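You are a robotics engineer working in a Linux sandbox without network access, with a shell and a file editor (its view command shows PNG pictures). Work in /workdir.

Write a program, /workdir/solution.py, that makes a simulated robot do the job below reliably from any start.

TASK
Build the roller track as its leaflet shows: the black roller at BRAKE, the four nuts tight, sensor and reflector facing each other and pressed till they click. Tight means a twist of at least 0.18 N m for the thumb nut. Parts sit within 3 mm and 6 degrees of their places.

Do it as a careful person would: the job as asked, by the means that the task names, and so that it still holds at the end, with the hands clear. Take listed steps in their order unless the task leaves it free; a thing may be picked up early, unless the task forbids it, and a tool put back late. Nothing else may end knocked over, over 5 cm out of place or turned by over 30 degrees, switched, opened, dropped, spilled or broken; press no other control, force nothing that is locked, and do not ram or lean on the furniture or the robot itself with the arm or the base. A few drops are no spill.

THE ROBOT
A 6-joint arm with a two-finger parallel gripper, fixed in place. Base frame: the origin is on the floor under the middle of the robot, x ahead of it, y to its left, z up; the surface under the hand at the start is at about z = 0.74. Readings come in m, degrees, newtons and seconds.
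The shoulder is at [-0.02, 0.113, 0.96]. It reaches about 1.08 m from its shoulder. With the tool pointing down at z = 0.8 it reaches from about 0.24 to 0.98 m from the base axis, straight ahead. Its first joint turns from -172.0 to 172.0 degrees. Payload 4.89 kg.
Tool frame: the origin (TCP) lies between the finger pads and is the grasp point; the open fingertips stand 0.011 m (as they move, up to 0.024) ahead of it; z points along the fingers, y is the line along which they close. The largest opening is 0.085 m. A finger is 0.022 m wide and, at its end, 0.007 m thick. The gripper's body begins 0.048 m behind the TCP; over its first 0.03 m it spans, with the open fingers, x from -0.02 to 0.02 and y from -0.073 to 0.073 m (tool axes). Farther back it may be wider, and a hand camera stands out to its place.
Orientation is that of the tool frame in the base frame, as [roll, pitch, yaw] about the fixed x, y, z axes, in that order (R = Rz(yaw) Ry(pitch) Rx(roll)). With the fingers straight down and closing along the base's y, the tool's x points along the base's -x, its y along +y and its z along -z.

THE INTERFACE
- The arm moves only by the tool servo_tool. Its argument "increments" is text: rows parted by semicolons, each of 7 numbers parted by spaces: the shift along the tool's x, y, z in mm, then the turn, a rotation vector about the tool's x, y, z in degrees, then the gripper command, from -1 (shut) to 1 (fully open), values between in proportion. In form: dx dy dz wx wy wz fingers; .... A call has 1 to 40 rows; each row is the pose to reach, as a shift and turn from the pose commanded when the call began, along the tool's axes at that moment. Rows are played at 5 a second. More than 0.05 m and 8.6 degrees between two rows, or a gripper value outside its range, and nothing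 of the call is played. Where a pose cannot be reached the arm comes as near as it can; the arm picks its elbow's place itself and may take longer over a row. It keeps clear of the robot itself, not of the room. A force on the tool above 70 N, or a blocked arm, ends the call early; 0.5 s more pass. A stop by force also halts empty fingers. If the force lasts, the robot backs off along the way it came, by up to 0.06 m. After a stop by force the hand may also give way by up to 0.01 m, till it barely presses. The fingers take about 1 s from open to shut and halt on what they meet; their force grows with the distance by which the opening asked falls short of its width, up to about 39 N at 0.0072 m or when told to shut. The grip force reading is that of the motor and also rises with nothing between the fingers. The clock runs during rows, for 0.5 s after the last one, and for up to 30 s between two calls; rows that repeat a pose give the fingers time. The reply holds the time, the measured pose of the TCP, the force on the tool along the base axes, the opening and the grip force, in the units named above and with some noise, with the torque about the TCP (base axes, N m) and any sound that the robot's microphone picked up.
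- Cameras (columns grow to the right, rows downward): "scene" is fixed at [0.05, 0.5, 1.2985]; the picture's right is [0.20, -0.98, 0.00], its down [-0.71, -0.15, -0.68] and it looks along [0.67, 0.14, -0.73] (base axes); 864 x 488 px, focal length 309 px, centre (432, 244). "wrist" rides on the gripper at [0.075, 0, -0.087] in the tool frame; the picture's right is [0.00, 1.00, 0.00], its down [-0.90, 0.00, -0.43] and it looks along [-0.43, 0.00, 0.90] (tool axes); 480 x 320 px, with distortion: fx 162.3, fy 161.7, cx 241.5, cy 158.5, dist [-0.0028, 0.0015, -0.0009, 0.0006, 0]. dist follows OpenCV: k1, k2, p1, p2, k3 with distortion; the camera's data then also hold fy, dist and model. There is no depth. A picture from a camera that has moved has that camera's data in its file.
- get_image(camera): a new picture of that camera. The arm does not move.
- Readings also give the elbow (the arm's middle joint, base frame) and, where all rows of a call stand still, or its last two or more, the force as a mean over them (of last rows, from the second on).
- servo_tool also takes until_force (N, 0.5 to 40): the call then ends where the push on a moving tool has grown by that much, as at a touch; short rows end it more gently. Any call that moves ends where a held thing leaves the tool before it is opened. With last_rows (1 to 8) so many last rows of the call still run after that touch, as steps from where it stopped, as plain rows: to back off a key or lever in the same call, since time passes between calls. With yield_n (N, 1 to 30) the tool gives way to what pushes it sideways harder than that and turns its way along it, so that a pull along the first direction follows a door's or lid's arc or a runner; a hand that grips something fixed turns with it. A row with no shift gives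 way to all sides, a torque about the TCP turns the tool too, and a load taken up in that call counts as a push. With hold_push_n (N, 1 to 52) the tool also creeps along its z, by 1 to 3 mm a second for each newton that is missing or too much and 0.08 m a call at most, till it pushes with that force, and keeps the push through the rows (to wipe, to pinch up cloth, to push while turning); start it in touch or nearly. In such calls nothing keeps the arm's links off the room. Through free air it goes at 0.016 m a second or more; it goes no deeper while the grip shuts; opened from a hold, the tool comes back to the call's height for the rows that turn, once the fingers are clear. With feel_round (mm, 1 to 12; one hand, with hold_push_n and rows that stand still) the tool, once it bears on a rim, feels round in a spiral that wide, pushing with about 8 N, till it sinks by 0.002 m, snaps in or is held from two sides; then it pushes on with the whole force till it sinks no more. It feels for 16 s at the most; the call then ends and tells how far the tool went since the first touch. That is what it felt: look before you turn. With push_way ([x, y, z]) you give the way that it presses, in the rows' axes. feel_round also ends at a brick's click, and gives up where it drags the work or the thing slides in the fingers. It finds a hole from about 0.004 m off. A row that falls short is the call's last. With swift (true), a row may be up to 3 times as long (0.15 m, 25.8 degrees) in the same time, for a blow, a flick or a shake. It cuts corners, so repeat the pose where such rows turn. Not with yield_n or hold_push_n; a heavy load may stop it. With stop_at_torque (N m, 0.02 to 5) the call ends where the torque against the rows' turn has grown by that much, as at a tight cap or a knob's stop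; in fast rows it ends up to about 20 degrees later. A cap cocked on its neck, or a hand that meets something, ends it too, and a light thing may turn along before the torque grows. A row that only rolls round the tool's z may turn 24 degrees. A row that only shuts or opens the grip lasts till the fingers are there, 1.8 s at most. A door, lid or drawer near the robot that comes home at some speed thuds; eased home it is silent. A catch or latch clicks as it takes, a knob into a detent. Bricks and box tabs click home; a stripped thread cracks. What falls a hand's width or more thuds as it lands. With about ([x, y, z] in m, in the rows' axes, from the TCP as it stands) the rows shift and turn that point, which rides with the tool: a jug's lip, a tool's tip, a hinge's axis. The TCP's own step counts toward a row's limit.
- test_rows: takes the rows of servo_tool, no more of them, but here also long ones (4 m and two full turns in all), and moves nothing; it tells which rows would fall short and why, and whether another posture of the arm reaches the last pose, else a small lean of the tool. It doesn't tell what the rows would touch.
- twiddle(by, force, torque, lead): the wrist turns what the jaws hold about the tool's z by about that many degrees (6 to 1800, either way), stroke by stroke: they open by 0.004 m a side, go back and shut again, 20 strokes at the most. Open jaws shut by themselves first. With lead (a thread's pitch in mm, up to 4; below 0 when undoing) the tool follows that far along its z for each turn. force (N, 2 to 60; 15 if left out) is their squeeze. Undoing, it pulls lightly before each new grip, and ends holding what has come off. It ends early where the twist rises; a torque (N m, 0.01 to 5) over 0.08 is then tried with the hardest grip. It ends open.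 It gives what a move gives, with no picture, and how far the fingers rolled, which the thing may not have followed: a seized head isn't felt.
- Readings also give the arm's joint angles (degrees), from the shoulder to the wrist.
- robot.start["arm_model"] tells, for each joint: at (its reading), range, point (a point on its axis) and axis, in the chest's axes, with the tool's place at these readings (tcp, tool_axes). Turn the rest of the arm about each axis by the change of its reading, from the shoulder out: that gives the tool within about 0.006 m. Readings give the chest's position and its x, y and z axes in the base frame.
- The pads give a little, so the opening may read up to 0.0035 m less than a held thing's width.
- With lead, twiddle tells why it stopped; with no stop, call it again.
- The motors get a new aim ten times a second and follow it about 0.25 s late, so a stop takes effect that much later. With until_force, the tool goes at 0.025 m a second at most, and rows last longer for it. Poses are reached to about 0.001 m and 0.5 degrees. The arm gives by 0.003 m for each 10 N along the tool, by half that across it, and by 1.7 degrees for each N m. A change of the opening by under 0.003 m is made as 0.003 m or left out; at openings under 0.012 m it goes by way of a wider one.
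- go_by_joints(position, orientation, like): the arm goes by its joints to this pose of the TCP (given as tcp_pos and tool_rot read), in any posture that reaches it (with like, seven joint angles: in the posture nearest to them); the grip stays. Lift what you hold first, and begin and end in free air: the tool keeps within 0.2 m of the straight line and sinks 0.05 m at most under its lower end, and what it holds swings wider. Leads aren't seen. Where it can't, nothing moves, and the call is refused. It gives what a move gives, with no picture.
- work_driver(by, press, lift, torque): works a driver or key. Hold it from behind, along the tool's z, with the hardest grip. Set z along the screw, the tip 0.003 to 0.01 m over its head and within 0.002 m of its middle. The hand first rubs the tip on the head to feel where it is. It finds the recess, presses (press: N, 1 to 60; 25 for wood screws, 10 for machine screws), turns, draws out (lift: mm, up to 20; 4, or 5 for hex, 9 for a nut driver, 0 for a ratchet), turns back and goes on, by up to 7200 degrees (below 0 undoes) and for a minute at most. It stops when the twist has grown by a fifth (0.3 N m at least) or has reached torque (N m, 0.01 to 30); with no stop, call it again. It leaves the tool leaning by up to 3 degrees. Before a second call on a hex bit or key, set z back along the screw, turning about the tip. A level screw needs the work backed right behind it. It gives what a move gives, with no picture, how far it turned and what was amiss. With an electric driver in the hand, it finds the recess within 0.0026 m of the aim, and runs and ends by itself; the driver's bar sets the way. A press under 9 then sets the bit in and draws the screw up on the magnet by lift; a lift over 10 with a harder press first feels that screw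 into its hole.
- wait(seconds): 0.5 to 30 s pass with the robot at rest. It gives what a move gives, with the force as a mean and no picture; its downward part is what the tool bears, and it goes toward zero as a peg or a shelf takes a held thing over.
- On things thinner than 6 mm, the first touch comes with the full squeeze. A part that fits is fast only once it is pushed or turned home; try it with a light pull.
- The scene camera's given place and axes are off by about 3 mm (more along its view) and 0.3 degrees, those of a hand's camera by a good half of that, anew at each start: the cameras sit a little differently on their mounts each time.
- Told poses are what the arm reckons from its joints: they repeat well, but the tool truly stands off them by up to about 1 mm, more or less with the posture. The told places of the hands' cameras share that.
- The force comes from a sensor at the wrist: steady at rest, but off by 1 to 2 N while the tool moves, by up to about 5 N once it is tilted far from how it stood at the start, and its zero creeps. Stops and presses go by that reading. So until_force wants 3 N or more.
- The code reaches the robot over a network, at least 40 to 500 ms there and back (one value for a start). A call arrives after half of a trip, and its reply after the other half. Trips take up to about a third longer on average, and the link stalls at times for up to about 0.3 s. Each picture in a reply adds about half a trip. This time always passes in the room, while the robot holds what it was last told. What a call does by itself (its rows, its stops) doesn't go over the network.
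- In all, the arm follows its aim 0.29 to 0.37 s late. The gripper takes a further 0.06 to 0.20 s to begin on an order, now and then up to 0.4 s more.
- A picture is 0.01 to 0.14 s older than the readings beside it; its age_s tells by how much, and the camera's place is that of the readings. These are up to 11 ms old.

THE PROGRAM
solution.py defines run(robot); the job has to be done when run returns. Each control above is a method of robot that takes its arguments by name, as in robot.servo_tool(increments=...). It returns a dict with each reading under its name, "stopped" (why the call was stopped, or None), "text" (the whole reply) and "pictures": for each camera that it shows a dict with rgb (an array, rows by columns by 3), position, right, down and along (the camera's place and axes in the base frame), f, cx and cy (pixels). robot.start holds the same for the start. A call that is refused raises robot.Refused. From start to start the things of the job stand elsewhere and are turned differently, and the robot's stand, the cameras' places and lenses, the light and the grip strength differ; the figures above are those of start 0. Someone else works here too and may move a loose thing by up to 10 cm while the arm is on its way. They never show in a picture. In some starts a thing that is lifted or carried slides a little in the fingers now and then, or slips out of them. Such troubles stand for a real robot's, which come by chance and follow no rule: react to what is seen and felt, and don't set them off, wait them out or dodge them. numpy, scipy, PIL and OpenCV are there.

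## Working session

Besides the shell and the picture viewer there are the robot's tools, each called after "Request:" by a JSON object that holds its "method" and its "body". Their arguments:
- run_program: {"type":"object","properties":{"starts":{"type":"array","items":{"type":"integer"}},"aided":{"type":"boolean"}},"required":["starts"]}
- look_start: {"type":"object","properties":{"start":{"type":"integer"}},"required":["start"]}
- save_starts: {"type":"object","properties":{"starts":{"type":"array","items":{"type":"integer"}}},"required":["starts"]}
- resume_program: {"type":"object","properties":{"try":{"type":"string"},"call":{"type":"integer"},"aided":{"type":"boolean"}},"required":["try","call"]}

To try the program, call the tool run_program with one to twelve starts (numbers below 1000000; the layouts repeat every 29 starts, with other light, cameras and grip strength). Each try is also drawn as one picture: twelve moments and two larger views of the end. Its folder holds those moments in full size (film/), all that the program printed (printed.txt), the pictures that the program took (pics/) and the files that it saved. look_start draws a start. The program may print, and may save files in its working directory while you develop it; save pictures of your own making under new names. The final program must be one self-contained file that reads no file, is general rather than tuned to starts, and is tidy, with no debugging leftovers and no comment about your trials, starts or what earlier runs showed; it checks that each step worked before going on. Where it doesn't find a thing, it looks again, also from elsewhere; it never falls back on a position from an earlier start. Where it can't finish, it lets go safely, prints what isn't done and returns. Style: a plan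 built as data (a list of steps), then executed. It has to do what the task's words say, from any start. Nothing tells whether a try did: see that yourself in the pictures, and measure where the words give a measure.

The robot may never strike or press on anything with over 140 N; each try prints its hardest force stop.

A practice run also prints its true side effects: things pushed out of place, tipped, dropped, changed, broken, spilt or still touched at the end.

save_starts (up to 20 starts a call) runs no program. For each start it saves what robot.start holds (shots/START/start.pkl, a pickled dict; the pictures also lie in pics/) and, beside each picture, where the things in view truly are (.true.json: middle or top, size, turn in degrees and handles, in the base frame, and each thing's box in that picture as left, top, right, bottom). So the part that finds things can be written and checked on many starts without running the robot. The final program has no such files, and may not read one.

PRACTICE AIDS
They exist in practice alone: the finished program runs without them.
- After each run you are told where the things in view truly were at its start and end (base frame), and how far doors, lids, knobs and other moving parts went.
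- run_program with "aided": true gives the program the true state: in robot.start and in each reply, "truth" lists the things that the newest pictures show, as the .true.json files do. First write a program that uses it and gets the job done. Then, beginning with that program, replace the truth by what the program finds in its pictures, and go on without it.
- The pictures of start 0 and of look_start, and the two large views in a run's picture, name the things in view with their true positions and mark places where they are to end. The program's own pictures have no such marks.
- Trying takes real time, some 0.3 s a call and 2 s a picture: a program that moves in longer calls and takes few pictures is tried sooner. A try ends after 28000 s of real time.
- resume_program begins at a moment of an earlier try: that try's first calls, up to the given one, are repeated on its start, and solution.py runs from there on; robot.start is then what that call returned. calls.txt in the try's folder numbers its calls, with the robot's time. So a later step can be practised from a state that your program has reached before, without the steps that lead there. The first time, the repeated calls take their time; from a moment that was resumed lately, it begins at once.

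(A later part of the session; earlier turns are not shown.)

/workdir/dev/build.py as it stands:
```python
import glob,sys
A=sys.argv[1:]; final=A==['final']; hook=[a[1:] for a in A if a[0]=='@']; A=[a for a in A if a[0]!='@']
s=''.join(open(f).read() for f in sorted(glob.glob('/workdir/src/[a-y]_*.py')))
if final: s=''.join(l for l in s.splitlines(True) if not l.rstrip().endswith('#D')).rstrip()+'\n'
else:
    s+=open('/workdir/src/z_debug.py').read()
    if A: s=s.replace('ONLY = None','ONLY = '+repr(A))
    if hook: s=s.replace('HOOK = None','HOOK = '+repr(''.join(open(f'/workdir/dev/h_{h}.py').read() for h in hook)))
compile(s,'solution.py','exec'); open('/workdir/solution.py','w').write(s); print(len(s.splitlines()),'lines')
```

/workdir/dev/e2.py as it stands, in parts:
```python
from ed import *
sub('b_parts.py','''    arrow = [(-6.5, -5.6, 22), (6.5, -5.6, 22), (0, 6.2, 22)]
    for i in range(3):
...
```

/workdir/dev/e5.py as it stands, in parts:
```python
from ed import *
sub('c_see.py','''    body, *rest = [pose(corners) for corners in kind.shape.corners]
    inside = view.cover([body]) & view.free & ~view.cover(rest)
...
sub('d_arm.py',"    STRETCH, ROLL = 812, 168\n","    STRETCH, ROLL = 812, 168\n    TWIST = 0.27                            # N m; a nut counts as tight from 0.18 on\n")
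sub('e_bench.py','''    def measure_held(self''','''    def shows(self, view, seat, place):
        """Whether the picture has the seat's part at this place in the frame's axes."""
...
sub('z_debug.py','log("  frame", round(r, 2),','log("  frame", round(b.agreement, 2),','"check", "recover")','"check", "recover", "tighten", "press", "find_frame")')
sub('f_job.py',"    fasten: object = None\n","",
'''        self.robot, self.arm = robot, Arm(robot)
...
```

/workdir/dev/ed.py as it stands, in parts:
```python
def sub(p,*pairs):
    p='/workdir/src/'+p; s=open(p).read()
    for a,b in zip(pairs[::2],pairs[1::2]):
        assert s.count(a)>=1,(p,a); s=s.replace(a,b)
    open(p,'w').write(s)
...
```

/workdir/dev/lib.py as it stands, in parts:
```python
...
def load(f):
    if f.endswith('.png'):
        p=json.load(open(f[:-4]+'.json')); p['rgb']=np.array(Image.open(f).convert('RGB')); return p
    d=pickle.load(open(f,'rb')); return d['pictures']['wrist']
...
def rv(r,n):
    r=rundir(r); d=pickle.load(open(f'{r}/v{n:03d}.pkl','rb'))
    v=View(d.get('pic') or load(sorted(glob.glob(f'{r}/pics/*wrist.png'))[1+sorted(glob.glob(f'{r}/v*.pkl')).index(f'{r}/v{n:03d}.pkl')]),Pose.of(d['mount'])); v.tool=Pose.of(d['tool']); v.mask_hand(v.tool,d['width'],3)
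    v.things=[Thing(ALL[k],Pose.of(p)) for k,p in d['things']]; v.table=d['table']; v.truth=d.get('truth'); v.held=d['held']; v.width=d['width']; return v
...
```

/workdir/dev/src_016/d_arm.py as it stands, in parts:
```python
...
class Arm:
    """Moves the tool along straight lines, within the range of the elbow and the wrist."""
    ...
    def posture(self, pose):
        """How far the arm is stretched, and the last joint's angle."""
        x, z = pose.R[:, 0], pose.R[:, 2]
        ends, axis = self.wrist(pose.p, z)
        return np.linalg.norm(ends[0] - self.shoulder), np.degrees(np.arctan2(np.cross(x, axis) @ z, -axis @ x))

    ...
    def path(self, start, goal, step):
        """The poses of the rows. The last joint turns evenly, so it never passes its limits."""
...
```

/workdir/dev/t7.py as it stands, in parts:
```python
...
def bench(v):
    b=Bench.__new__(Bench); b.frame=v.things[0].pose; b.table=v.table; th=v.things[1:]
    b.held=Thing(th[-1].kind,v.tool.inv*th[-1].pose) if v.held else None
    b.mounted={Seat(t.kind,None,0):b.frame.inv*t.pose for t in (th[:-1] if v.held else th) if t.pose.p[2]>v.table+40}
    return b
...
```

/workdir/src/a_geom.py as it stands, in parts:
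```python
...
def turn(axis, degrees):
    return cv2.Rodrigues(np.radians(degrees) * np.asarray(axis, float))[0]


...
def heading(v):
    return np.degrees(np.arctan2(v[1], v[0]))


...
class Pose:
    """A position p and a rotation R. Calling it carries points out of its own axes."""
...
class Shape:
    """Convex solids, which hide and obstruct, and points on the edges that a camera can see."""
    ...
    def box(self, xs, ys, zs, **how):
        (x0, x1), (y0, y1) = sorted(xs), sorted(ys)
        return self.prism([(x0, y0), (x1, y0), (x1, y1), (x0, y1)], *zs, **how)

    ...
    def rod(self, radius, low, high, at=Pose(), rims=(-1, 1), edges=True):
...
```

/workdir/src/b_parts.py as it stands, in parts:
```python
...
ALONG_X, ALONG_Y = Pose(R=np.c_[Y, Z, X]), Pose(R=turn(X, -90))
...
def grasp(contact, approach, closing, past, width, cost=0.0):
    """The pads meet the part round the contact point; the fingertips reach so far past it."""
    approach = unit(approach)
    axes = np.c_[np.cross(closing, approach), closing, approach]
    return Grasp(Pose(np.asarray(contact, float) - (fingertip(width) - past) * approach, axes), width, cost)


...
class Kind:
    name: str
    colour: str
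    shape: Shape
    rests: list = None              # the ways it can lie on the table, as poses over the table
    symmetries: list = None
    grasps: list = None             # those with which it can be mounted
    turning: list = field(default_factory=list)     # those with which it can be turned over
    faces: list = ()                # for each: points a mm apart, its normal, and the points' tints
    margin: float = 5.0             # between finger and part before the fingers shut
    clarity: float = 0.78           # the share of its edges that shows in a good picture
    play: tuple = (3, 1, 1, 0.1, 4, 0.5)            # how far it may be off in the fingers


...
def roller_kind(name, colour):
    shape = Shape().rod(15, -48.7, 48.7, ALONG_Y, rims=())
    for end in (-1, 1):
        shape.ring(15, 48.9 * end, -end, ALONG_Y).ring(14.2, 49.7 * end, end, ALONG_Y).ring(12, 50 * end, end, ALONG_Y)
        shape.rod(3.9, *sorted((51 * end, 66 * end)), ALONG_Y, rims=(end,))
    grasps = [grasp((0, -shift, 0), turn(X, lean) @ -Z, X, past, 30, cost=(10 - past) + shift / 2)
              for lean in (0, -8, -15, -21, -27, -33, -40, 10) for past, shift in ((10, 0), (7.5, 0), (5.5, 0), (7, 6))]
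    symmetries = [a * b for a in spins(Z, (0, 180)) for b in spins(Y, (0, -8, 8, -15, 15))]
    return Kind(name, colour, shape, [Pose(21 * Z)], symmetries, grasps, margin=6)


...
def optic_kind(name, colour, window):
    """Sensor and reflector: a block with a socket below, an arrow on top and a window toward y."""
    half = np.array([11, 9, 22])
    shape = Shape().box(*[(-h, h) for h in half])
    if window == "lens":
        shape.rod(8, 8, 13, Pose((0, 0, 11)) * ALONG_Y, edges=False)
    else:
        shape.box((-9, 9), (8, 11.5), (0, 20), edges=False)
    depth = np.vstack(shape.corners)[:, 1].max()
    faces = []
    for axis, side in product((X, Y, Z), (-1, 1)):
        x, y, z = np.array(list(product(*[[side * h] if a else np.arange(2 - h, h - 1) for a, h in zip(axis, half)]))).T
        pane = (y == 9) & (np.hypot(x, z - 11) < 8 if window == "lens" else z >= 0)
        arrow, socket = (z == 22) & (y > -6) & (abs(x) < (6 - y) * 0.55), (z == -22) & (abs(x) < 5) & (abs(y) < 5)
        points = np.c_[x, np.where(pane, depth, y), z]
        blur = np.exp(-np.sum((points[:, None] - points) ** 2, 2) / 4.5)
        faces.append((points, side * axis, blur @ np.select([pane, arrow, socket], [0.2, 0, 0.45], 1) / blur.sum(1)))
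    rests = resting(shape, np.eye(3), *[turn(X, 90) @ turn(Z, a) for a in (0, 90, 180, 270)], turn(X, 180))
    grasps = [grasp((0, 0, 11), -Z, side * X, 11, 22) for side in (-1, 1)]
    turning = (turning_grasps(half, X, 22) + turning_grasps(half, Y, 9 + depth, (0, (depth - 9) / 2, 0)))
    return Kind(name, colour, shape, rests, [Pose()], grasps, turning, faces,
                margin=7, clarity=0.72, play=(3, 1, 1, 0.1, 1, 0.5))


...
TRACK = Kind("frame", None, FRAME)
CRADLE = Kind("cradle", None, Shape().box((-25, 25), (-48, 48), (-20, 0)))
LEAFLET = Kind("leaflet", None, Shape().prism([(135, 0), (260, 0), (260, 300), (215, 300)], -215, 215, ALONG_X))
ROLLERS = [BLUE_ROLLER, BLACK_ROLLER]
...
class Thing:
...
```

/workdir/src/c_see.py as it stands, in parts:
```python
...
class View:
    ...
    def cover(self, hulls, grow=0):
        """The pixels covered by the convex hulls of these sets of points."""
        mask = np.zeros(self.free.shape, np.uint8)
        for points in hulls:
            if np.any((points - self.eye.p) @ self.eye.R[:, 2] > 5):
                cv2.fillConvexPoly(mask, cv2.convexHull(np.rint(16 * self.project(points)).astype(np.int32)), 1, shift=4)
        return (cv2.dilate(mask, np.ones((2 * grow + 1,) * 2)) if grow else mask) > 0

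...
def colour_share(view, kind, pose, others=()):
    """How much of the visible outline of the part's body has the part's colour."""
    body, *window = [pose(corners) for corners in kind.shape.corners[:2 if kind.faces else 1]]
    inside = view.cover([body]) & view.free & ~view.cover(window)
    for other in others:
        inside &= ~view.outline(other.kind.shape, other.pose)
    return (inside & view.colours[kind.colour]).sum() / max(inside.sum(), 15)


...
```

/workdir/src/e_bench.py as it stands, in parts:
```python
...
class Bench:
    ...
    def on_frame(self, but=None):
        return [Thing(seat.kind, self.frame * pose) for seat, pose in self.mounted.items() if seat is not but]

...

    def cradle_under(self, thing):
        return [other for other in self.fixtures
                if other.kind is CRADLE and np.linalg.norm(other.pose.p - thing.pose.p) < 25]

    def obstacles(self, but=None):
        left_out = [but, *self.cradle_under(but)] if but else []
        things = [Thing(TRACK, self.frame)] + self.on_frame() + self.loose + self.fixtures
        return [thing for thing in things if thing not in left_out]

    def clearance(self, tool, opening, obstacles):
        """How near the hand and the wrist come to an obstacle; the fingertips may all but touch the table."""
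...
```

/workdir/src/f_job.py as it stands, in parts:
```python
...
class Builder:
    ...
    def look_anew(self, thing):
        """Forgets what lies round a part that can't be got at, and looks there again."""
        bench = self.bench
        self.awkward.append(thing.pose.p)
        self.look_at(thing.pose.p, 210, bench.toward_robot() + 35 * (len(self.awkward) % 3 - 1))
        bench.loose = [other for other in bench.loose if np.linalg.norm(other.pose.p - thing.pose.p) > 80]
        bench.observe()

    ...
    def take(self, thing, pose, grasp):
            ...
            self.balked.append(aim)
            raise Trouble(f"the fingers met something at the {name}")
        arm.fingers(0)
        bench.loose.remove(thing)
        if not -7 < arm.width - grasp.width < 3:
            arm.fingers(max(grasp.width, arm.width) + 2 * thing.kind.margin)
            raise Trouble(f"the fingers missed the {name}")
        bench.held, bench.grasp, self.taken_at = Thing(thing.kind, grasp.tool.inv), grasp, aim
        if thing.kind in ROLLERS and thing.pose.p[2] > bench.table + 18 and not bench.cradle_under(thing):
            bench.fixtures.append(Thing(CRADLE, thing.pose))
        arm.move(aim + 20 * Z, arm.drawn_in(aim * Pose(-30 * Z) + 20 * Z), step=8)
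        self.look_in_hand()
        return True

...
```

View /workdir/dev/c1.png

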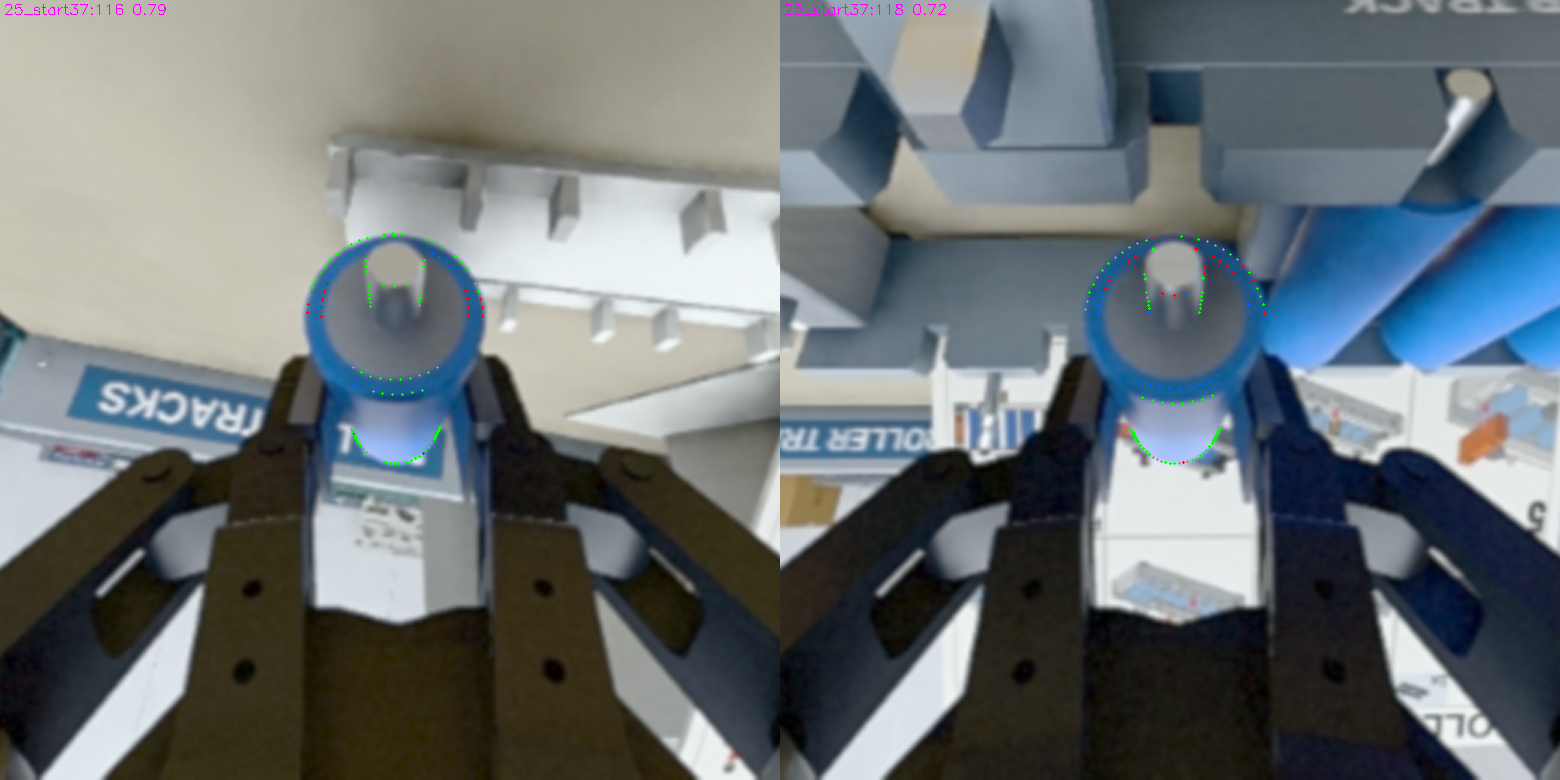

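View /workdir/dev/c.png

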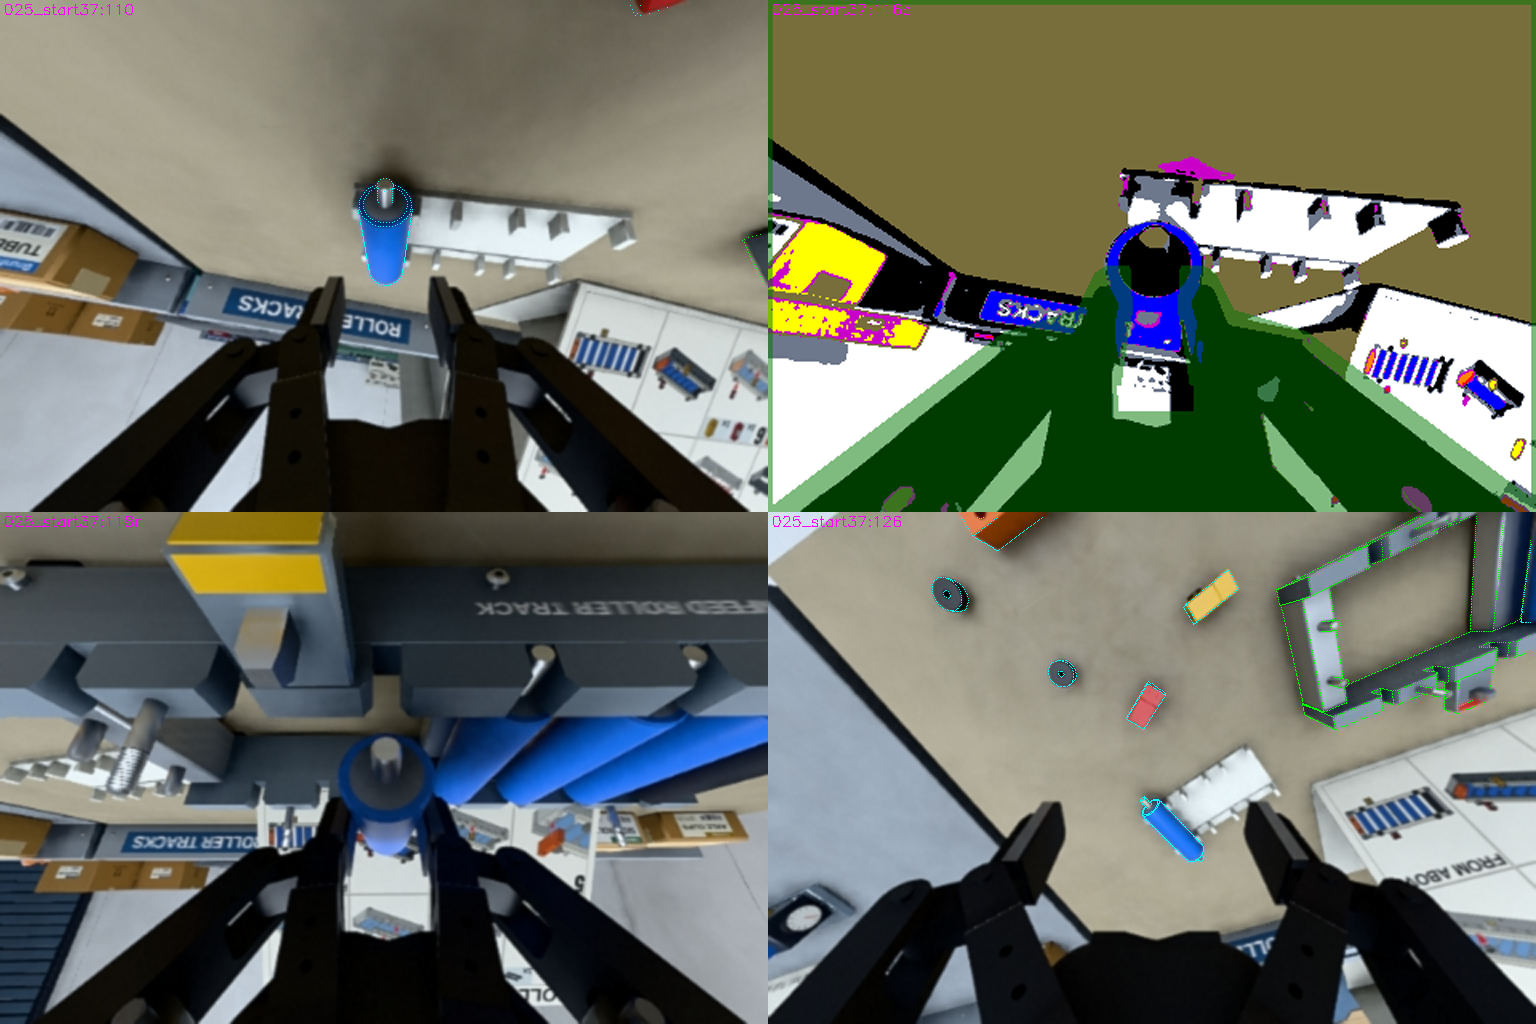

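```bash
cd /workdir/dev; cat ed.py; cat t21.py; sed -n 590,640p ../runs/025_start51/log.txt | grep -v ' err ' | cut -c1-200; ls ../runs/025_start37 | head -20; python3 - <<'E'
import json,glob
print(open('/workdir/runs/025_start37/printed.txt').read()[:600])
E
```

```text
def sub(p,*pairs):
    p='/workdir/src/'+p; s=open(p).read()
    for a,b in zip(pairs[::2],pairs[1::2]):
        assert s.count(a)>=1,(p,a); s=s.replace(a,b)
    open(p,'w').write(s)
def repl(p,start,end,new):
    p='/workdir/src/'+p; s=open(p).read(); i=s.index(start); j=s.index(end,i+len(start)) if end else len(s)
    open(p,'w').write(s[:i]+new+s[j:])
# held fits, redone, against truth
from lib import *
import collections,re,types
from multiprocessing import Pool
def one(r):
    out=[]; L=open(rundir(r)+'/log.txt').read().split('\n')
    for i,l in enumerate(L):
        if not l.startswith('  held'): continue
        n=int([x for x in L[max(i-4,0):i] if 'picture' in x][-1].split()[0][1:]); v=rv(r,n)
        if not v.held: continue
        t=v.things[-1]; off=np.array(l.split('[')[1].rstrip(']').split(),float); h=v.tool.inv*t.pose
        h=Pose(h.p-off[:3],turn(off[3:],1).T@h.R)
        b=types.SimpleNamespace(held=Thing(t.kind,h),grasp=min(t.kind.grasps+t.kind.turning,key=lambda g:np.abs((g.tool*h).six).max()))
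        Bench.measure_held(b,v); a=b.fitted; p=b.held.pose
        key=t.kind.name.split()[-1]; tr=[x for x in v.truth or [] if key in x['name']]
        if not tr: tr=[dict(centre=(v.tool*p).p/1000,tilt=None)]
        x=min(tr,key=lambda x:np.linalg.norm(1000*np.array(x['centre'])-t.pose.p)); c=v.tool.inv(1000*np.array(x['centre']))
        if np.linalg.norm(c-p.p)>25: continue
        new=np.r_[p.p-h.p,Pose(R=p.R@h.R.T).six[3:]]
        out.append((t.kind.name+('' if b.grasp in t.kind.grasps else ' T'),r[1:3]+r[9:]+'#'+str(n),a,float(l.split()[1]),p.p-c,new,off,x['tilt']))
    return out
if __name__=='__main__':
    runs=[os.path.basename(r) for a in sys.argv[1:] if not a.startswith('-') for r in sorted(glob.glob('/workdir/runs/'+a+'*'))]
    R=sum(Pool(4).map(one,runs),[]); S=collections.defaultdict(list)
    for o in R: S[o[0]].append(o)
    for k,A in S.items():
        E=np.array([o[4] for o in A]); N=np.array([o[5] for o in A]); a=np.array([o[2] for o in A])
        print(f'{k:12s} n{len(A)} agree med {np.median(a):.2f} (old {np.median([o[3] for o in A]):.2f}) low',[(round(float(o[2]),2),o[1]) for o in sorted(A,key=lambda o:o[2])[:3]],'err med',np.median(E,0),'sd',E.std(0))
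        for o in A:
            if np.abs(o[4]-np.median(E,0)).max()>2 or abs(o[5][4])>2 or abs(o[5][0])>3: print('     ',o[1],round(o[2],2),'err',o[4],'new',o[5],'old',o[6][[0,2,4]],'tilt',o[7])
  shows 0.96 0.82 [0.33 0.43 -0.38 -0.18 0.02 -0.00]
== start thumb nut 3
 mount thumb nut
 study
   #262 t939 servo  18 p [343.46 -61.65 80.69] F [0.1 0.  0.5] w 70.5 
   #263 picture
  observe 0.1s 5 new: gone:
   #264 t946 servo  23 p [388.82 -49.52 81.79] F [0.1 1.  0.5] w 70.5 
   #265 picture
  observe 0.2s 5 new: gone:
  attitudes [(185, [0, 0, 1]), (128, [-1, 0, 0])]
 route 0.9s thumb nut [358. -36.   8.] [(0, 20, 0.0), (0, 21, 0.0)]
 take
   #266 t954 servo  25 p [360.48 -40.47 96.69] F [0.1 0.4 0.6] w 36.4 
   #267 picture
  observe 0.4s 5 new: reflector[287 -84   9]0.74(0.61, 0.8, 1.0) gone: reflector[286 -83  12]0.97(0.78, 1.0, 1.0)
   #268 t957 servo  4 p [361.38 -39.80 72.49] F [-0.2  0.3  0.6] w 36.4 
   #269 t960 servo {'until_force': 6} 10 p [359.94 -41.05 38.79] F [-0.2  0.6  0.3] w 36.4 
   #270 t962 servo {'until_force': 6} 7 p [361.40 -40.36 26.59] F [-0.2  0.1  0.7] w 36.4 
   #271 t964 servo  1 p [361.26 -40.37 26.59] F [-0.2  0.4  0.5] w 0.0 
   #272 t966 servo  1 p [361.26 -40.37 26.59] F [-0.1  0.1  0.7] w 36.0 
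!! TROUBLE the fingers missed the thumb nut
 recover
   #273 t967 servo  1 p [361.26 -40.37 26.59] F [-0.1  0.4  0.7] w 36.0 
   #274 t969 servo  1 p [361.26 -40.37 26.59] F [-0.1  0.1  0.6] w 42.0 
   #275 t972 servo  9 p [361.18 -40.30 97.09] F [ 0.3  0.2 -0.4] w 42.0 
   #276 t974 servo  8 p [328.33 -98.54 210.39] F [ 0.1  0.3 -0.1] w 85.2 
   #277 picture
  observe 0.3s 5 new: thumb nut[ 413 -102    8]0.88(0.74, 0.95, 1.0) gone:
   #278 t979 servo  13 p [-0.04 -67.97 256.19] F [ 0.5  0.5 -0.1] w 85.2 
   #279 picture
  frame 0.89 [655.60 481.55 -47.07]
 mount thumb nut
 study
   #280 t985 servo  16 p [-328.98 -97.72 83.39] F [0.  0.9 0.6] w 70.5 
   #281 picture
  observe 0.1s 5 new: gone:
   #282 t991 servo  22 p [-336.93 -50.31 81.89] F [0.4 0.7 1. ] w 70.5 
   #283 picture
  observe 0.1s 5 new: gone:
calls.txt
film
film.png
log.txt
pics
printed.txt
solution.py
v002.pkl
v004.pkl
v006.pkl
v008.pkl
v010.pkl
v012.pkl
v014.pkl
v016.pkl
v018.pkl
v020.pkl
v022.pkl
v030.pkl
v032.pkl
lay in the blue roller 4: the blue roller sits badly in the fingers
lay in the blue roller 4: the blue roller sits badly in the fingers
lay in the blue roller 6: the blue roller can't be got at
lay in the blue roller 6: the blue roller can't be got at
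lay in the blue roller 6: the blue roller can't be got at
lay in the blue roller 6: the blue roller can't be got at
lay in the blue roller 6: the blue roller can't be got at
lay in the blue roller 6: the blue roller can't be got at
Not done: lay in the blue roller 6, put on guide rail 1, put on guide 
```

```bash
cd /workdir/dev; python3 - <<'E'
from ed import *
sub('b_parts.py',
'''    margin: float = 5.0             # between''','''    patches: list = ()              # the corners of its places of another colour
    margin: float = 5.0             # between''',
'''for lean in (0, -8, -15, -21, -27, -33, -40, 10) for past, shift in ((10, 0), (7.5, 0), (5.5, 0), (7, 6))]''',
'''for lean in (10, 0, -8, -15, -21, -27, -33, -39, -45) for past, shift in ((10, 0), (7.5, 0), (5.5, 0), (7, 6))]''',
'''    return Kind(name, colour, shape, [Pose(21 * Z)], symmetries, grasps, margin=6)''',
'''    ends = Shape().rod(12, -51, -49, ALONG_Y).rod(12, 49, 51, ALONG_Y).corners
    return Kind(name, colour, shape, [Pose(21 * Z)], symmetries, grasps, patches=ends, margin=6)''',
'''[Pose()], grasps, turning, faces,
''','''[Pose()], grasps, turning, faces, shape.corners[1:],
''')
sub('c_see.py',
'''    body, *window = [pose(corners) for corners in kind.shape.corners[:2 if kind.faces else 1]]
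    inside = view.cover([body]) & view.free & ~view.cover(window)
''','''    inside = view.cover([pose(kind.shape.corners[0])]) & view.free & ~view.cover(map(pose, kind.patches))
''')
E
python3 build.py; cat lib.py | head -30; python3 t21.py 025_start37 025_start43 025_start44 2>&1 | tail -30
cat > t33.py <<'E'
from lib import *
import types
st=pickle.load(open('/workdir/shots/8/start.pkl','rb'))
arm=Arm(types.SimpleNamespace(start=st))
for n in sorted(int(os.path.basename(f)[1:4]) for f in glob.glob('/workdir/runs/025_start37/v*.pkl'))[::4]:
    v=rv('025_start37',n)
    T=[t for t in v.things if t.kind.name=='blue roller' and t.pose.p[0]>1000]
    tr=[(np.round(1000*np.array(x['centre'])),x.get('turned',x.get('turn'))) for x in v.truth or [] if 'blue roller' in x['name'] and x['centre'][0]>1]
    for t in T:
        out=[]
        for lean,spin in ((-39,8),(-45,0),(-45,8),(-33,15),(-39,15)):
            g=grasp((0,0,0),turn(X,lean)@-Z,X,7.5,30)
            out.append(min(max(arm.posture(x)[0] for x in (tool,tool+26*Z)) for tool in [t.pose*Pose(R=turn(Z,a))*Pose(R=turn(Y,spin*sg))*g.tool for a in (0,180) for sg in (1,-1)]))
        print(n,np.round(t.pose.p),round(heading(t.pose.R[:,0])),tr,np.round(out))
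E
python3 t33.py
```

```text
1530 lines
import glob,pickle,json,time,sys,os
os.environ['OPENBLAS_NUM_THREADS']='1'
from PIL import Image
exec(''.join(open(f).read() for f in sorted(glob.glob('/workdir/src/[a-y]_*.py'))))
np.set_printoptions(precision=2,suppress=True,linewidth=170)
def load(f):
    if f.endswith('.png'):
        p=json.load(open(f[:-4]+'.json')); p['rgb']=np.array(Image.open(f).convert('RGB')); return p
    d=pickle.load(open(f,'rb')); return d['pictures']['wrist']
def toolof(d): return Pose(1000*np.array(d['tcp_pos']),Rotation.from_euler('xyz',d['tool_rot'],degrees=True).as_matrix())
_d=pickle.load(open('/workdir/shots/0/start.pkl','rb')); M0=toolof(_d).inv*View(_d['pictures']['wrist']).told
def wv(f,mount=Pose(),w=85,grow=4):
    v=View(load(f),mount); v.tool=v.told*M0.inv; v.mask_hand(v.tool,w,grow); return v
PAL=dict(table=(120,110,60),grey=(110,120,140),white=(255,255,255),dark=(0,0,0),blue=(0,0,255),red=(255,0,0),orange=(255,130,0),yellow=(255,255,0))
def classes(v):
    im=np.full(v.rgb.shape,(200,0,200),np.uint8)
    for k,c in PAL.items(): im[v.colours[k]]=c
    im[~v.free]//=2; im[~v.free,1]+=60
    return im
def draw(v,items,sc=2,im=None):
    im=cv2.resize(v.rgb.clip(0,255).astype(np.uint8) if im is None else im,None,fx=sc,fy=sc,interpolation=cv2.INTER_CUBIC)
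    for shape,pose in items:
        e=pose.inv(v.eye.p); P,_=shape.edges(e); P=P[~shape.hides(e,P)]
        for p in np.rint((v.project(pose(P))+.5)*sc-.5).astype(int):
            if 0<=p[0]<im.shape[1] and 0<=p[1]<im.shape[0]: im[p[1],p[0]]=(0,255,0)
    return im
def sheet(ims,cols,name='c'):
    H=max(i.shape[0] for i in ims);W=max(i.shape[1] for i in ims)
    ims=[np.pad(i,((0,H-i.shape[0]),(0,W-i.shape[1]),(0,0))) for i in ims]
    while len(ims)%cols: ims.append(ims[0]*0)
black roller n6 agree med 0.96 (old 0.96) low [(0.85, '2544#28'), (0.92, '2537#40'), (0.95, '2543#28')] err med [ 1.35 -0.6  -0.74] sd [1.26 0.42 0.52]
      2544#28 0.85 err [ 3.59 -0.66 -0.08] new [-0.82 -1.14  1.86  0.   -0.88 -0.2 ] old [-0.82  1.86 -0.88] tilt 90
blue roller  n39 agree med 0.93 (old 0.93) low [(0.59, '2537#142'), (0.64, '2544#133'), (0.69, '2537#118')] err med [ 1.17 -0.64  0.19] sd [1.01 0.48 0.71]
      2543#48 0.97 err [-0.88  0.32 -0.41] new [-1.19 -0.18  0.51  0.   -0.2   0.19] old [-1.19  0.51 -0.2 ] tilt 89
      2543#84 0.96 err [-1.29 -0.04 -0.2 ] new [-1.61 -0.19  1.03  0.   -0.56  0.09] old [-1.61  1.03 -0.56] tilt 90
      2543#137 0.86 err [-0.84 -0.42 -1.29] new [ 0.01 -0.41 -1.71  0.    1.17 -0.36] old [ 0.01 -1.71  1.17] tilt 89
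guide rail   n8 agree med 1.00 (old 1.00) low [(0.94, '2543#155'), (0.96, '2544#174'), (0.99, '2543#175')] err med [-0.72 -0.55 -0.54] sd [0.33 1.05 0.66]
thumb nut    n16 agree med 0.68 (old 0.68) low [(0.37, '2544#268'), (0.5, '2544#230'), (0.5, '2544#198')] err med [ 0.36 -0.25  0.11] sd [0.88 0.72 0.49]
end stop     n4 agree med 1.00 (old 1.00) low [(1.0, '2543#337'), (1.0, '2544#334'), (1.0, '2543#335')] err med [ 0.17 -0.66  0.48] sd [0.94 1.02 0.45]
reflector T  n4 agree med 0.91 (old 0.92) low [(0.88, '2543#361'), (0.89, '2544#360'), (0.94, '2543#359')] err med [ 0. -0.  0.] sd [0. 0. 0.]
reflector    n4 agree med 0.95 (old 0.95) low [(0.76, '2544#379'), (0.91, '2543#380'), (0.98, '2543#382')] err med [0. 0. 0.] sd [0. 0. 0.]
sensor T     n4 agree med 0.85 (old 0.85) low [(0.5, '2543#422'), (0.82, '2544#422'), (0.88, '2544#420')] err med [-0.21 -0.38 -0.14] sd [1.   2.91 0.56]
      2543#422 0.5 err [ 0.44  2.4  -1.2 ] new [-0.45 -0.07 -0.29  0.    0.05  0.05] old [-0.45 -0.29  0.05] tilt 90
      2543#424 0.89 err [-1.24  2.21  0.17] new [-1.52 -0.28  1.17  0.01 -1.08 -0.32] old [-1.52  1.17 -1.08] tilt 1
      2544#420 0.88 err [ 1.27 -2.96 -0.44] new [-0.05 -1.11  0.93  0.    0.62 -0.01] old [-0.05  0.93  0.62] tilt 90
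      2544#422 0.82 err [-0.86 -3.98  0.17] new [-0.28 -1.27  0.96  0.    0.79 -0.03] old [-0.28  0.96  0.79] tilt 1
sensor       n4 agree med 0.87 (old 0.87) low [(0.78, '2543#443'), (0.86, '2544#439'), (0.88, '2544#441')] err med [2.14 0.17 0.77] sd [0.95 0.6  0.25]
32 [1025.  396.  761.] 149 [(array([1026.,  397.,  761.]), None)] [807. 811. 799. 805. 796.]
50 [1025.  396.  761.] 149 [(array([1026.,  397.,  761.]), None)] [806. 810. 799. 805. 796.]
67 [1025.  396.  761.] 149 [(array([1026.,  397.,  761.]), None)] [806. 810. 799. 805. 796.]
84 [1025.  396.  761.] 149 [(array([1026.,  397.,  761.]), None)] [806. 811. 799. 805. 796.]
108 [1025.  396.  761.] 149 [(array([1026.,  397.,  761.]), None)] [806. 811. 799. 805. 796.]
126 [1025.  397.  761.] 149 [(array([1025.,  398.,  761.]), None)] [808. 812. 801. 806. 797.]
134 [1025.  397.  761.] 149 [(array([1025.,  398.,  761.]), None)] [808. 812. 801. 806. 797.]
152 [1018.  398.  761.] 149 [(array([1018.,  399.,  761.]), None)] [801. 806. 794. 800. 791.]
160 [1018.  397.  761.] 150 [(array([1018.,  399.,  761.]), None)] [801. 806. 794. 799. 791.]
178 [1018.  397.  761.] 150 [(array([1018.,  399.,  761.]), None)] [801. 806. 794. 799. 791.]
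196 [1018.  397.  761.] 150 [(array([1018.,  399.,  761.]), None)] [801. 806. 794. 799. 791.]
204 [1017.  397.  761.] 149 [(array([1018.,  399.,  761.]), None)] [799. 804. 792. 798. 789.]
220 [1018.  398.  761.] 149 [(array([1018.,  399.,  761.]), None)] [801. 806. 794. 800. 791.]
228 [1017.  396.  761.] 149 [(array([1018.,  399.,  761.]), None)] [799. 803. 792. 798. 789.]
236 [1018.  398.  761.] 149 [(array([1018.,  399.,  761.]), None)] [801. 806. 794. 800. 791.]
244 [1020.  401.  761.] 150 [(array([1018.,  399.,  761.]), None)] [804. 809. 797. 803. 794.]
255 [1018.  397.  761.] 150 [(array([1018.,  399.,  761.]), None)] [801. 806. 794. 799. 791.]
271 [1018.  398.  761.] 149 [(array([1018.,  399.,  761.]), None)] [801. 806. 794. 800. 791.]
279 [1017.  397.  761.] 149 [(array([1018.,  399.,  761.]), None)] [800. 804. 793. 798. 790.]
295 [1017.  397.  761.] 149 [(array([1018.,  399.,  761.]), None)] [800. 804. 793. 799. 790.]
314 [1017.  397.  761.] 149 [(array([1018.,  399.,  761.]), None)] [799. 804. 792. 798. 789.]
338 [1017.  397.  761.] 149 [(array([1018.,  399.,  761.]), None)] [800. 804. 793. 798. 789.]
354 [1018.  399.  761.] 149 [(array([1018.,  399.,  761.]), None)] [801. 805. 794. 800. 791.]
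365 [1018.  397.  761.] 149 [(array([1018.,  399.,  761.]), None)] [801. 805. 794. 799. 790.]
381 [1018.  397.  761.] -31 [(array([1018.,  399.,  761.]), None)] [801. 805. 794. 799. 790.]
389 [1017.  398.  761.] 149 [(array([1018.,  399.,  761.]), None)] [800. 805. 793. 799. 790.]
405 [1018.  398.  761.] 149 [(array([1018.,  399.,  761.]), None)] [801. 805. 794. 799. 790.]
429 [1017.  398.  761.] 149 [(array([1018.,  399.,  761.]), None)] [800. 804. 793. 799. 790.]
440 [1018.  397.  761.] 149 [(array([1018.,  399.,  761.]), None)] [800. 805. 793. 799. 790.]
456 [1017.  397.  761.] 149 [(array([1018.,  399.,  761.]), None)] [800. 804. 792. 798. 789.]
480 [1017.  397.  761.] 149 [(array([1018.,  399.,  761.]), None)] [800. 804. 792. 798. 789.]
491 [1018.  397.  761.] 150 [(array([1018.,  399.,  761.]), None)] [801. 806. 794. 799. 791.]
499 [1017.  398.  761.] 149 [(array([1018.,  399.,  761.]), None)] [800. 804. 793. 799. 790.]
515 [1017.  397.  761.] 149 [(array([1018.,  399.,  761.]), None)] [800. 805. 793. 799. 790.]
539 [1017.  397.  761.] 150 [(array([1018.,  399.,  761.]), None)] [800. 805. 793. 798. 790.]
```

```bash
cd /workdir/dev; python3 - <<'E'
from ed import *
sub('b_parts.py',
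'''LEAFLET = Kind(''','''CRADLE_FLOOR = Kind("cradle's floor", None, Shape().box((-45, 45), (-30, 30), (-21, -17)))
LEAFLET = Kind(''')
sub('e_bench.py',
'''    def cradle_under(self, thing):''','''    def cradled(self, thing):
        return thing.kind in ROLLERS and thing.pose.p[2] > self.table + 18

    def cradle_under(self, thing):''',
'''        things = [Thing(TRACK, self.frame)] + self.on_frame() + self.loose + self.fixtures
''','''        things = [Thing(TRACK, self.frame)] + self.on_frame() + self.loose + self.fixtures
        if but and self.cradled(but):
            things.append(Thing(CRADLE_FLOOR, but.pose))
''')
sub('f_job.py',
'''        if thing.kind in ROLLERS and thing.pose.p[2] > bench.table + 18 and not bench.cradle_under(thing):''',
'''        if bench.cradled(thing) and not bench.cradle_under(thing):''',
'''        bench.loose = [other for other in bench.loose if np.linalg.norm(other.pose.p - thing.pose.p) > 80]
''','''        for known in (bench.loose, bench.fixtures):
            known[:] = [other for other in known
                        if other.kind is LEAFLET or np.linalg.norm(other.pose.p - thing.pose.p) > 80]
''')
E
python3 build.py roller; python3 - <<'E'
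import pickle
d=pickle.load(open('/workdir/shots/8/start.pkl','rb')); print(d['arm_model'])
E
```

```text
1538 lines
{'at': [39.57, -7.83, 0.0, 117.65, 109.88, 90.02, 39.51], 'range': [[-170.0, 170.0], [-95.0, 112.0], [0.0, 0.0], [2.0, 164.0], [-66.0, 273.0], [-170.0, 170.0], [-175.0, 175.0]], 'point': [[0.06, 0.0, 0.0], [-0.0279, 0.1064, 0.0], [-0.0279, 0.1064, 0.0], [0.0109, -0.0315, 0.421], [0.2952, 0.2034, 0.2881], [0.2143, 0.3013, 0.2881], [0.2915, 0.3651, 0.1883]], 'axis': [[0.0, 0.0, 1.0], [-0.637, 0.7708, 0.0], [0.0, 0.0, 0.0], [-0.637, 0.7708, 0.0], [0.637, -0.7708, 0.0], [-0.7708, -0.637, -0.0011], [0.0011, 0.0004, -1.0]], 'slides': [False, False, False, False, False, False, False], 'tcp': [0.2916, 0.3651, 0.0462], 'tool_axes': [[-1.0, -0.0011, -0.0011], [-0.0011, 1.0, 0.0004], [0.0011, 0.0004, -1.0]]}
```

Request:
{"method": "run_program", "body": {"starts": [66,8], "aided": true}}

```text
start 66: the program ran to its end; ended at 383 s after 191 calls; force stops 0; side effects: none; picture: runs/026_start66/film.png
truly, at the start (base frame, m): track frame middle [0.676, 0.582, 0.784], turned -44.0 degrees; black brake roller middle [0.417, 0.774, 0.761], turned -37.0 degrees; blue roller middle [0.321, 0.845, 0.761], turned -37.0 degrees; blue roller middle [0.369, 0.809, 0.761], turned -37.0 degrees; blue roller middle [0.466, 0.738, 0.761], turned -37.0 degrees; blue roller middle [0.923, 0.46, 0.761], turned -31.0 degrees; blue roller middle [0.974, 0.429, 0.761], turned -31.0 degrees; blue roller middle [1.026, 0.397, 0.761], turned -31.0 degrees; guide rail middle [0.585, 0.346, 0.748], turned -56.0 degrees; guide rail middle [0.428, 0.413, 0.748], turned -45.0 degrees; end stop middle [0.763, 0.153, 0.758], turned 47.0 degrees; thumb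 nut middle [0.418, 0.498, 0.747], turned 5.0 degrees; thumb nut middle [0.849, 0.1, 0.747], turned -151.0 degrees; thumb nut middle [0.487, 0.577, 0.747], turned -35.0 degrees; thumb nut middle [0.881, 0.213, 0.747], turned -56.0 degrees; light sensor middle [0.764, 0.326, 0.751], turned -50.0 degrees
truly, at the end (base frame, m): track frame middle [0.651, 0.561, 0.784], turned -44.0 degrees; black brake roller middle [0.546, 0.662, 0.787], turned -44.0 degrees; blue roller middle [0.745, 0.47, 0.787], turned -44.0 degrees; blue roller middle [0.712, 0.503, 0.787], turned -44.0 degrees; blue roller middle [0.58, 0.63, 0.787], turned -43.0 degrees; blue roller middle [0.612, 0.599, 0.787], turned -44.0 degrees; blue roller middle [0.645, 0.566, 0.787], turned -44.0 degrees; blue roller middle [0.679, 0.535, 0.787], turned -44.0 degrees; guide rail middle [0.585, 0.346, 0.748], turned -56.0 degrees; guide rail middle [0.428, 0.413, 0.748], turned -45.0 degrees; end stop middle [0.763, 0.153, 0.758], turned 47.0 degrees; thumb nut middle [0.418, 0.498, 0.747], turned 5.0 degrees; thumb nut middle [0.849, 0.1, 0.747], turned -151.0 degrees; thumb nut middle [0.487, 0.577, 0.747], turned -35.0 degrees; thumb nut middle [0.881, 0.213, 0.747], turned -56.0 degrees; light sensor middle [0.764, 0.326, 0.751], turned -50.0 degrees
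lay in the blue roller 3: stopped in row 6: the held thing left the tool; the co
The roller track is built.

start 8: the program ran to its end; ended at 503 s after 212 calls; force stops 0; side effects: none; picture: runs/026_start8/film.png
truly, at the start (base frame, m): track frame middle [0.676, 0.582, 0.784], turned -44.0 degrees; black brake roller middle [0.417, 0.774, 0.761], turned -37.0 degrees; blue roller middle [0.321, 0.845, 0.761], turned -37.0 degrees; blue roller middle [0.369, 0.809, 0.761], turned -37.0 degrees; blue roller middle [0.466, 0.738, 0.761], turned -37.0 degrees; blue roller middle [0.923, 0.46, 0.761], turned -31.0 degrees; blue roller middle [0.974, 0.429, 0.761], turned -31.0 degrees; blue roller middle [1.026, 0.397, 0.761], turned -31.0 degrees; guide rail middle [0.585, 0.346, 0.748], turned -56.0 degrees; guide rail middle [0.428, 0.413, 0.748], turned -45.0 degrees; end stop middle [0.763, 0.153, 0.758], turned 47.0 degrees; thumb nut middle [0.418, 0.498, 0.747], turned 5.0 degrees; thumb nut middle [0.849, 0.1, 0.747], turned -151.0 degrees; thumb nut middle [0.487, 0.577, 0.747], turned -35.0 degrees; thumb nut middle [0.881, 0.213, 0.747], turned -56.0 degrees; light sensor middle [0.764, 0.326, 0.751], turned -50.0 degrees
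truly, at the end (base frame, m): track frame middle [0.653, 0.559, 0.784], turned -44.0 degrees; black brake roller middle [0.548, 0.661, 0.787], turned -44.0 degrees; blue roller middle [0.714, 0.502, 0.787], turned -44.0 degrees; blue roller middle [0.747, 0.468, 0.787], turned -44.0 degrees; blue roller middle [0.613, 0.596, 0.787], turned -44.0 degrees; blue roller middle [0.581, 0.629, 0.787], turned -44.0 degrees; blue roller middle [0.681, 0.533, 0.787], turned -43.0 degrees; blue roller middle [0.647, 0.565, 0.787], turned -44.0 degrees; guide rail middle [0.585, 0.346, 0.748], turned -56.0 degrees; guide rail middle [0.428, 0.413, 0.748], turned -45.0 degrees; end stop middle [0.763, 0.153, 0.758], turned 47.0 degrees; thumb nut middle [0.418, 0.498, 0.747], turned 5.0 degrees; thumb nut middle [0.849, 0.1, 0.747], turned -151.0 degrees; thumb nut middle [0.487, 0.577, 0.747], turned -35.0 degrees; thumb nut middle [0.881, 0.213, 0.747], turned -56.0 degrees; light sensor middle [0.764, 0.326, 0.751], turned -50.0 degrees
lay in the blue roller 4: the blue roller sits badly in the fingers
The roller track is built.
```

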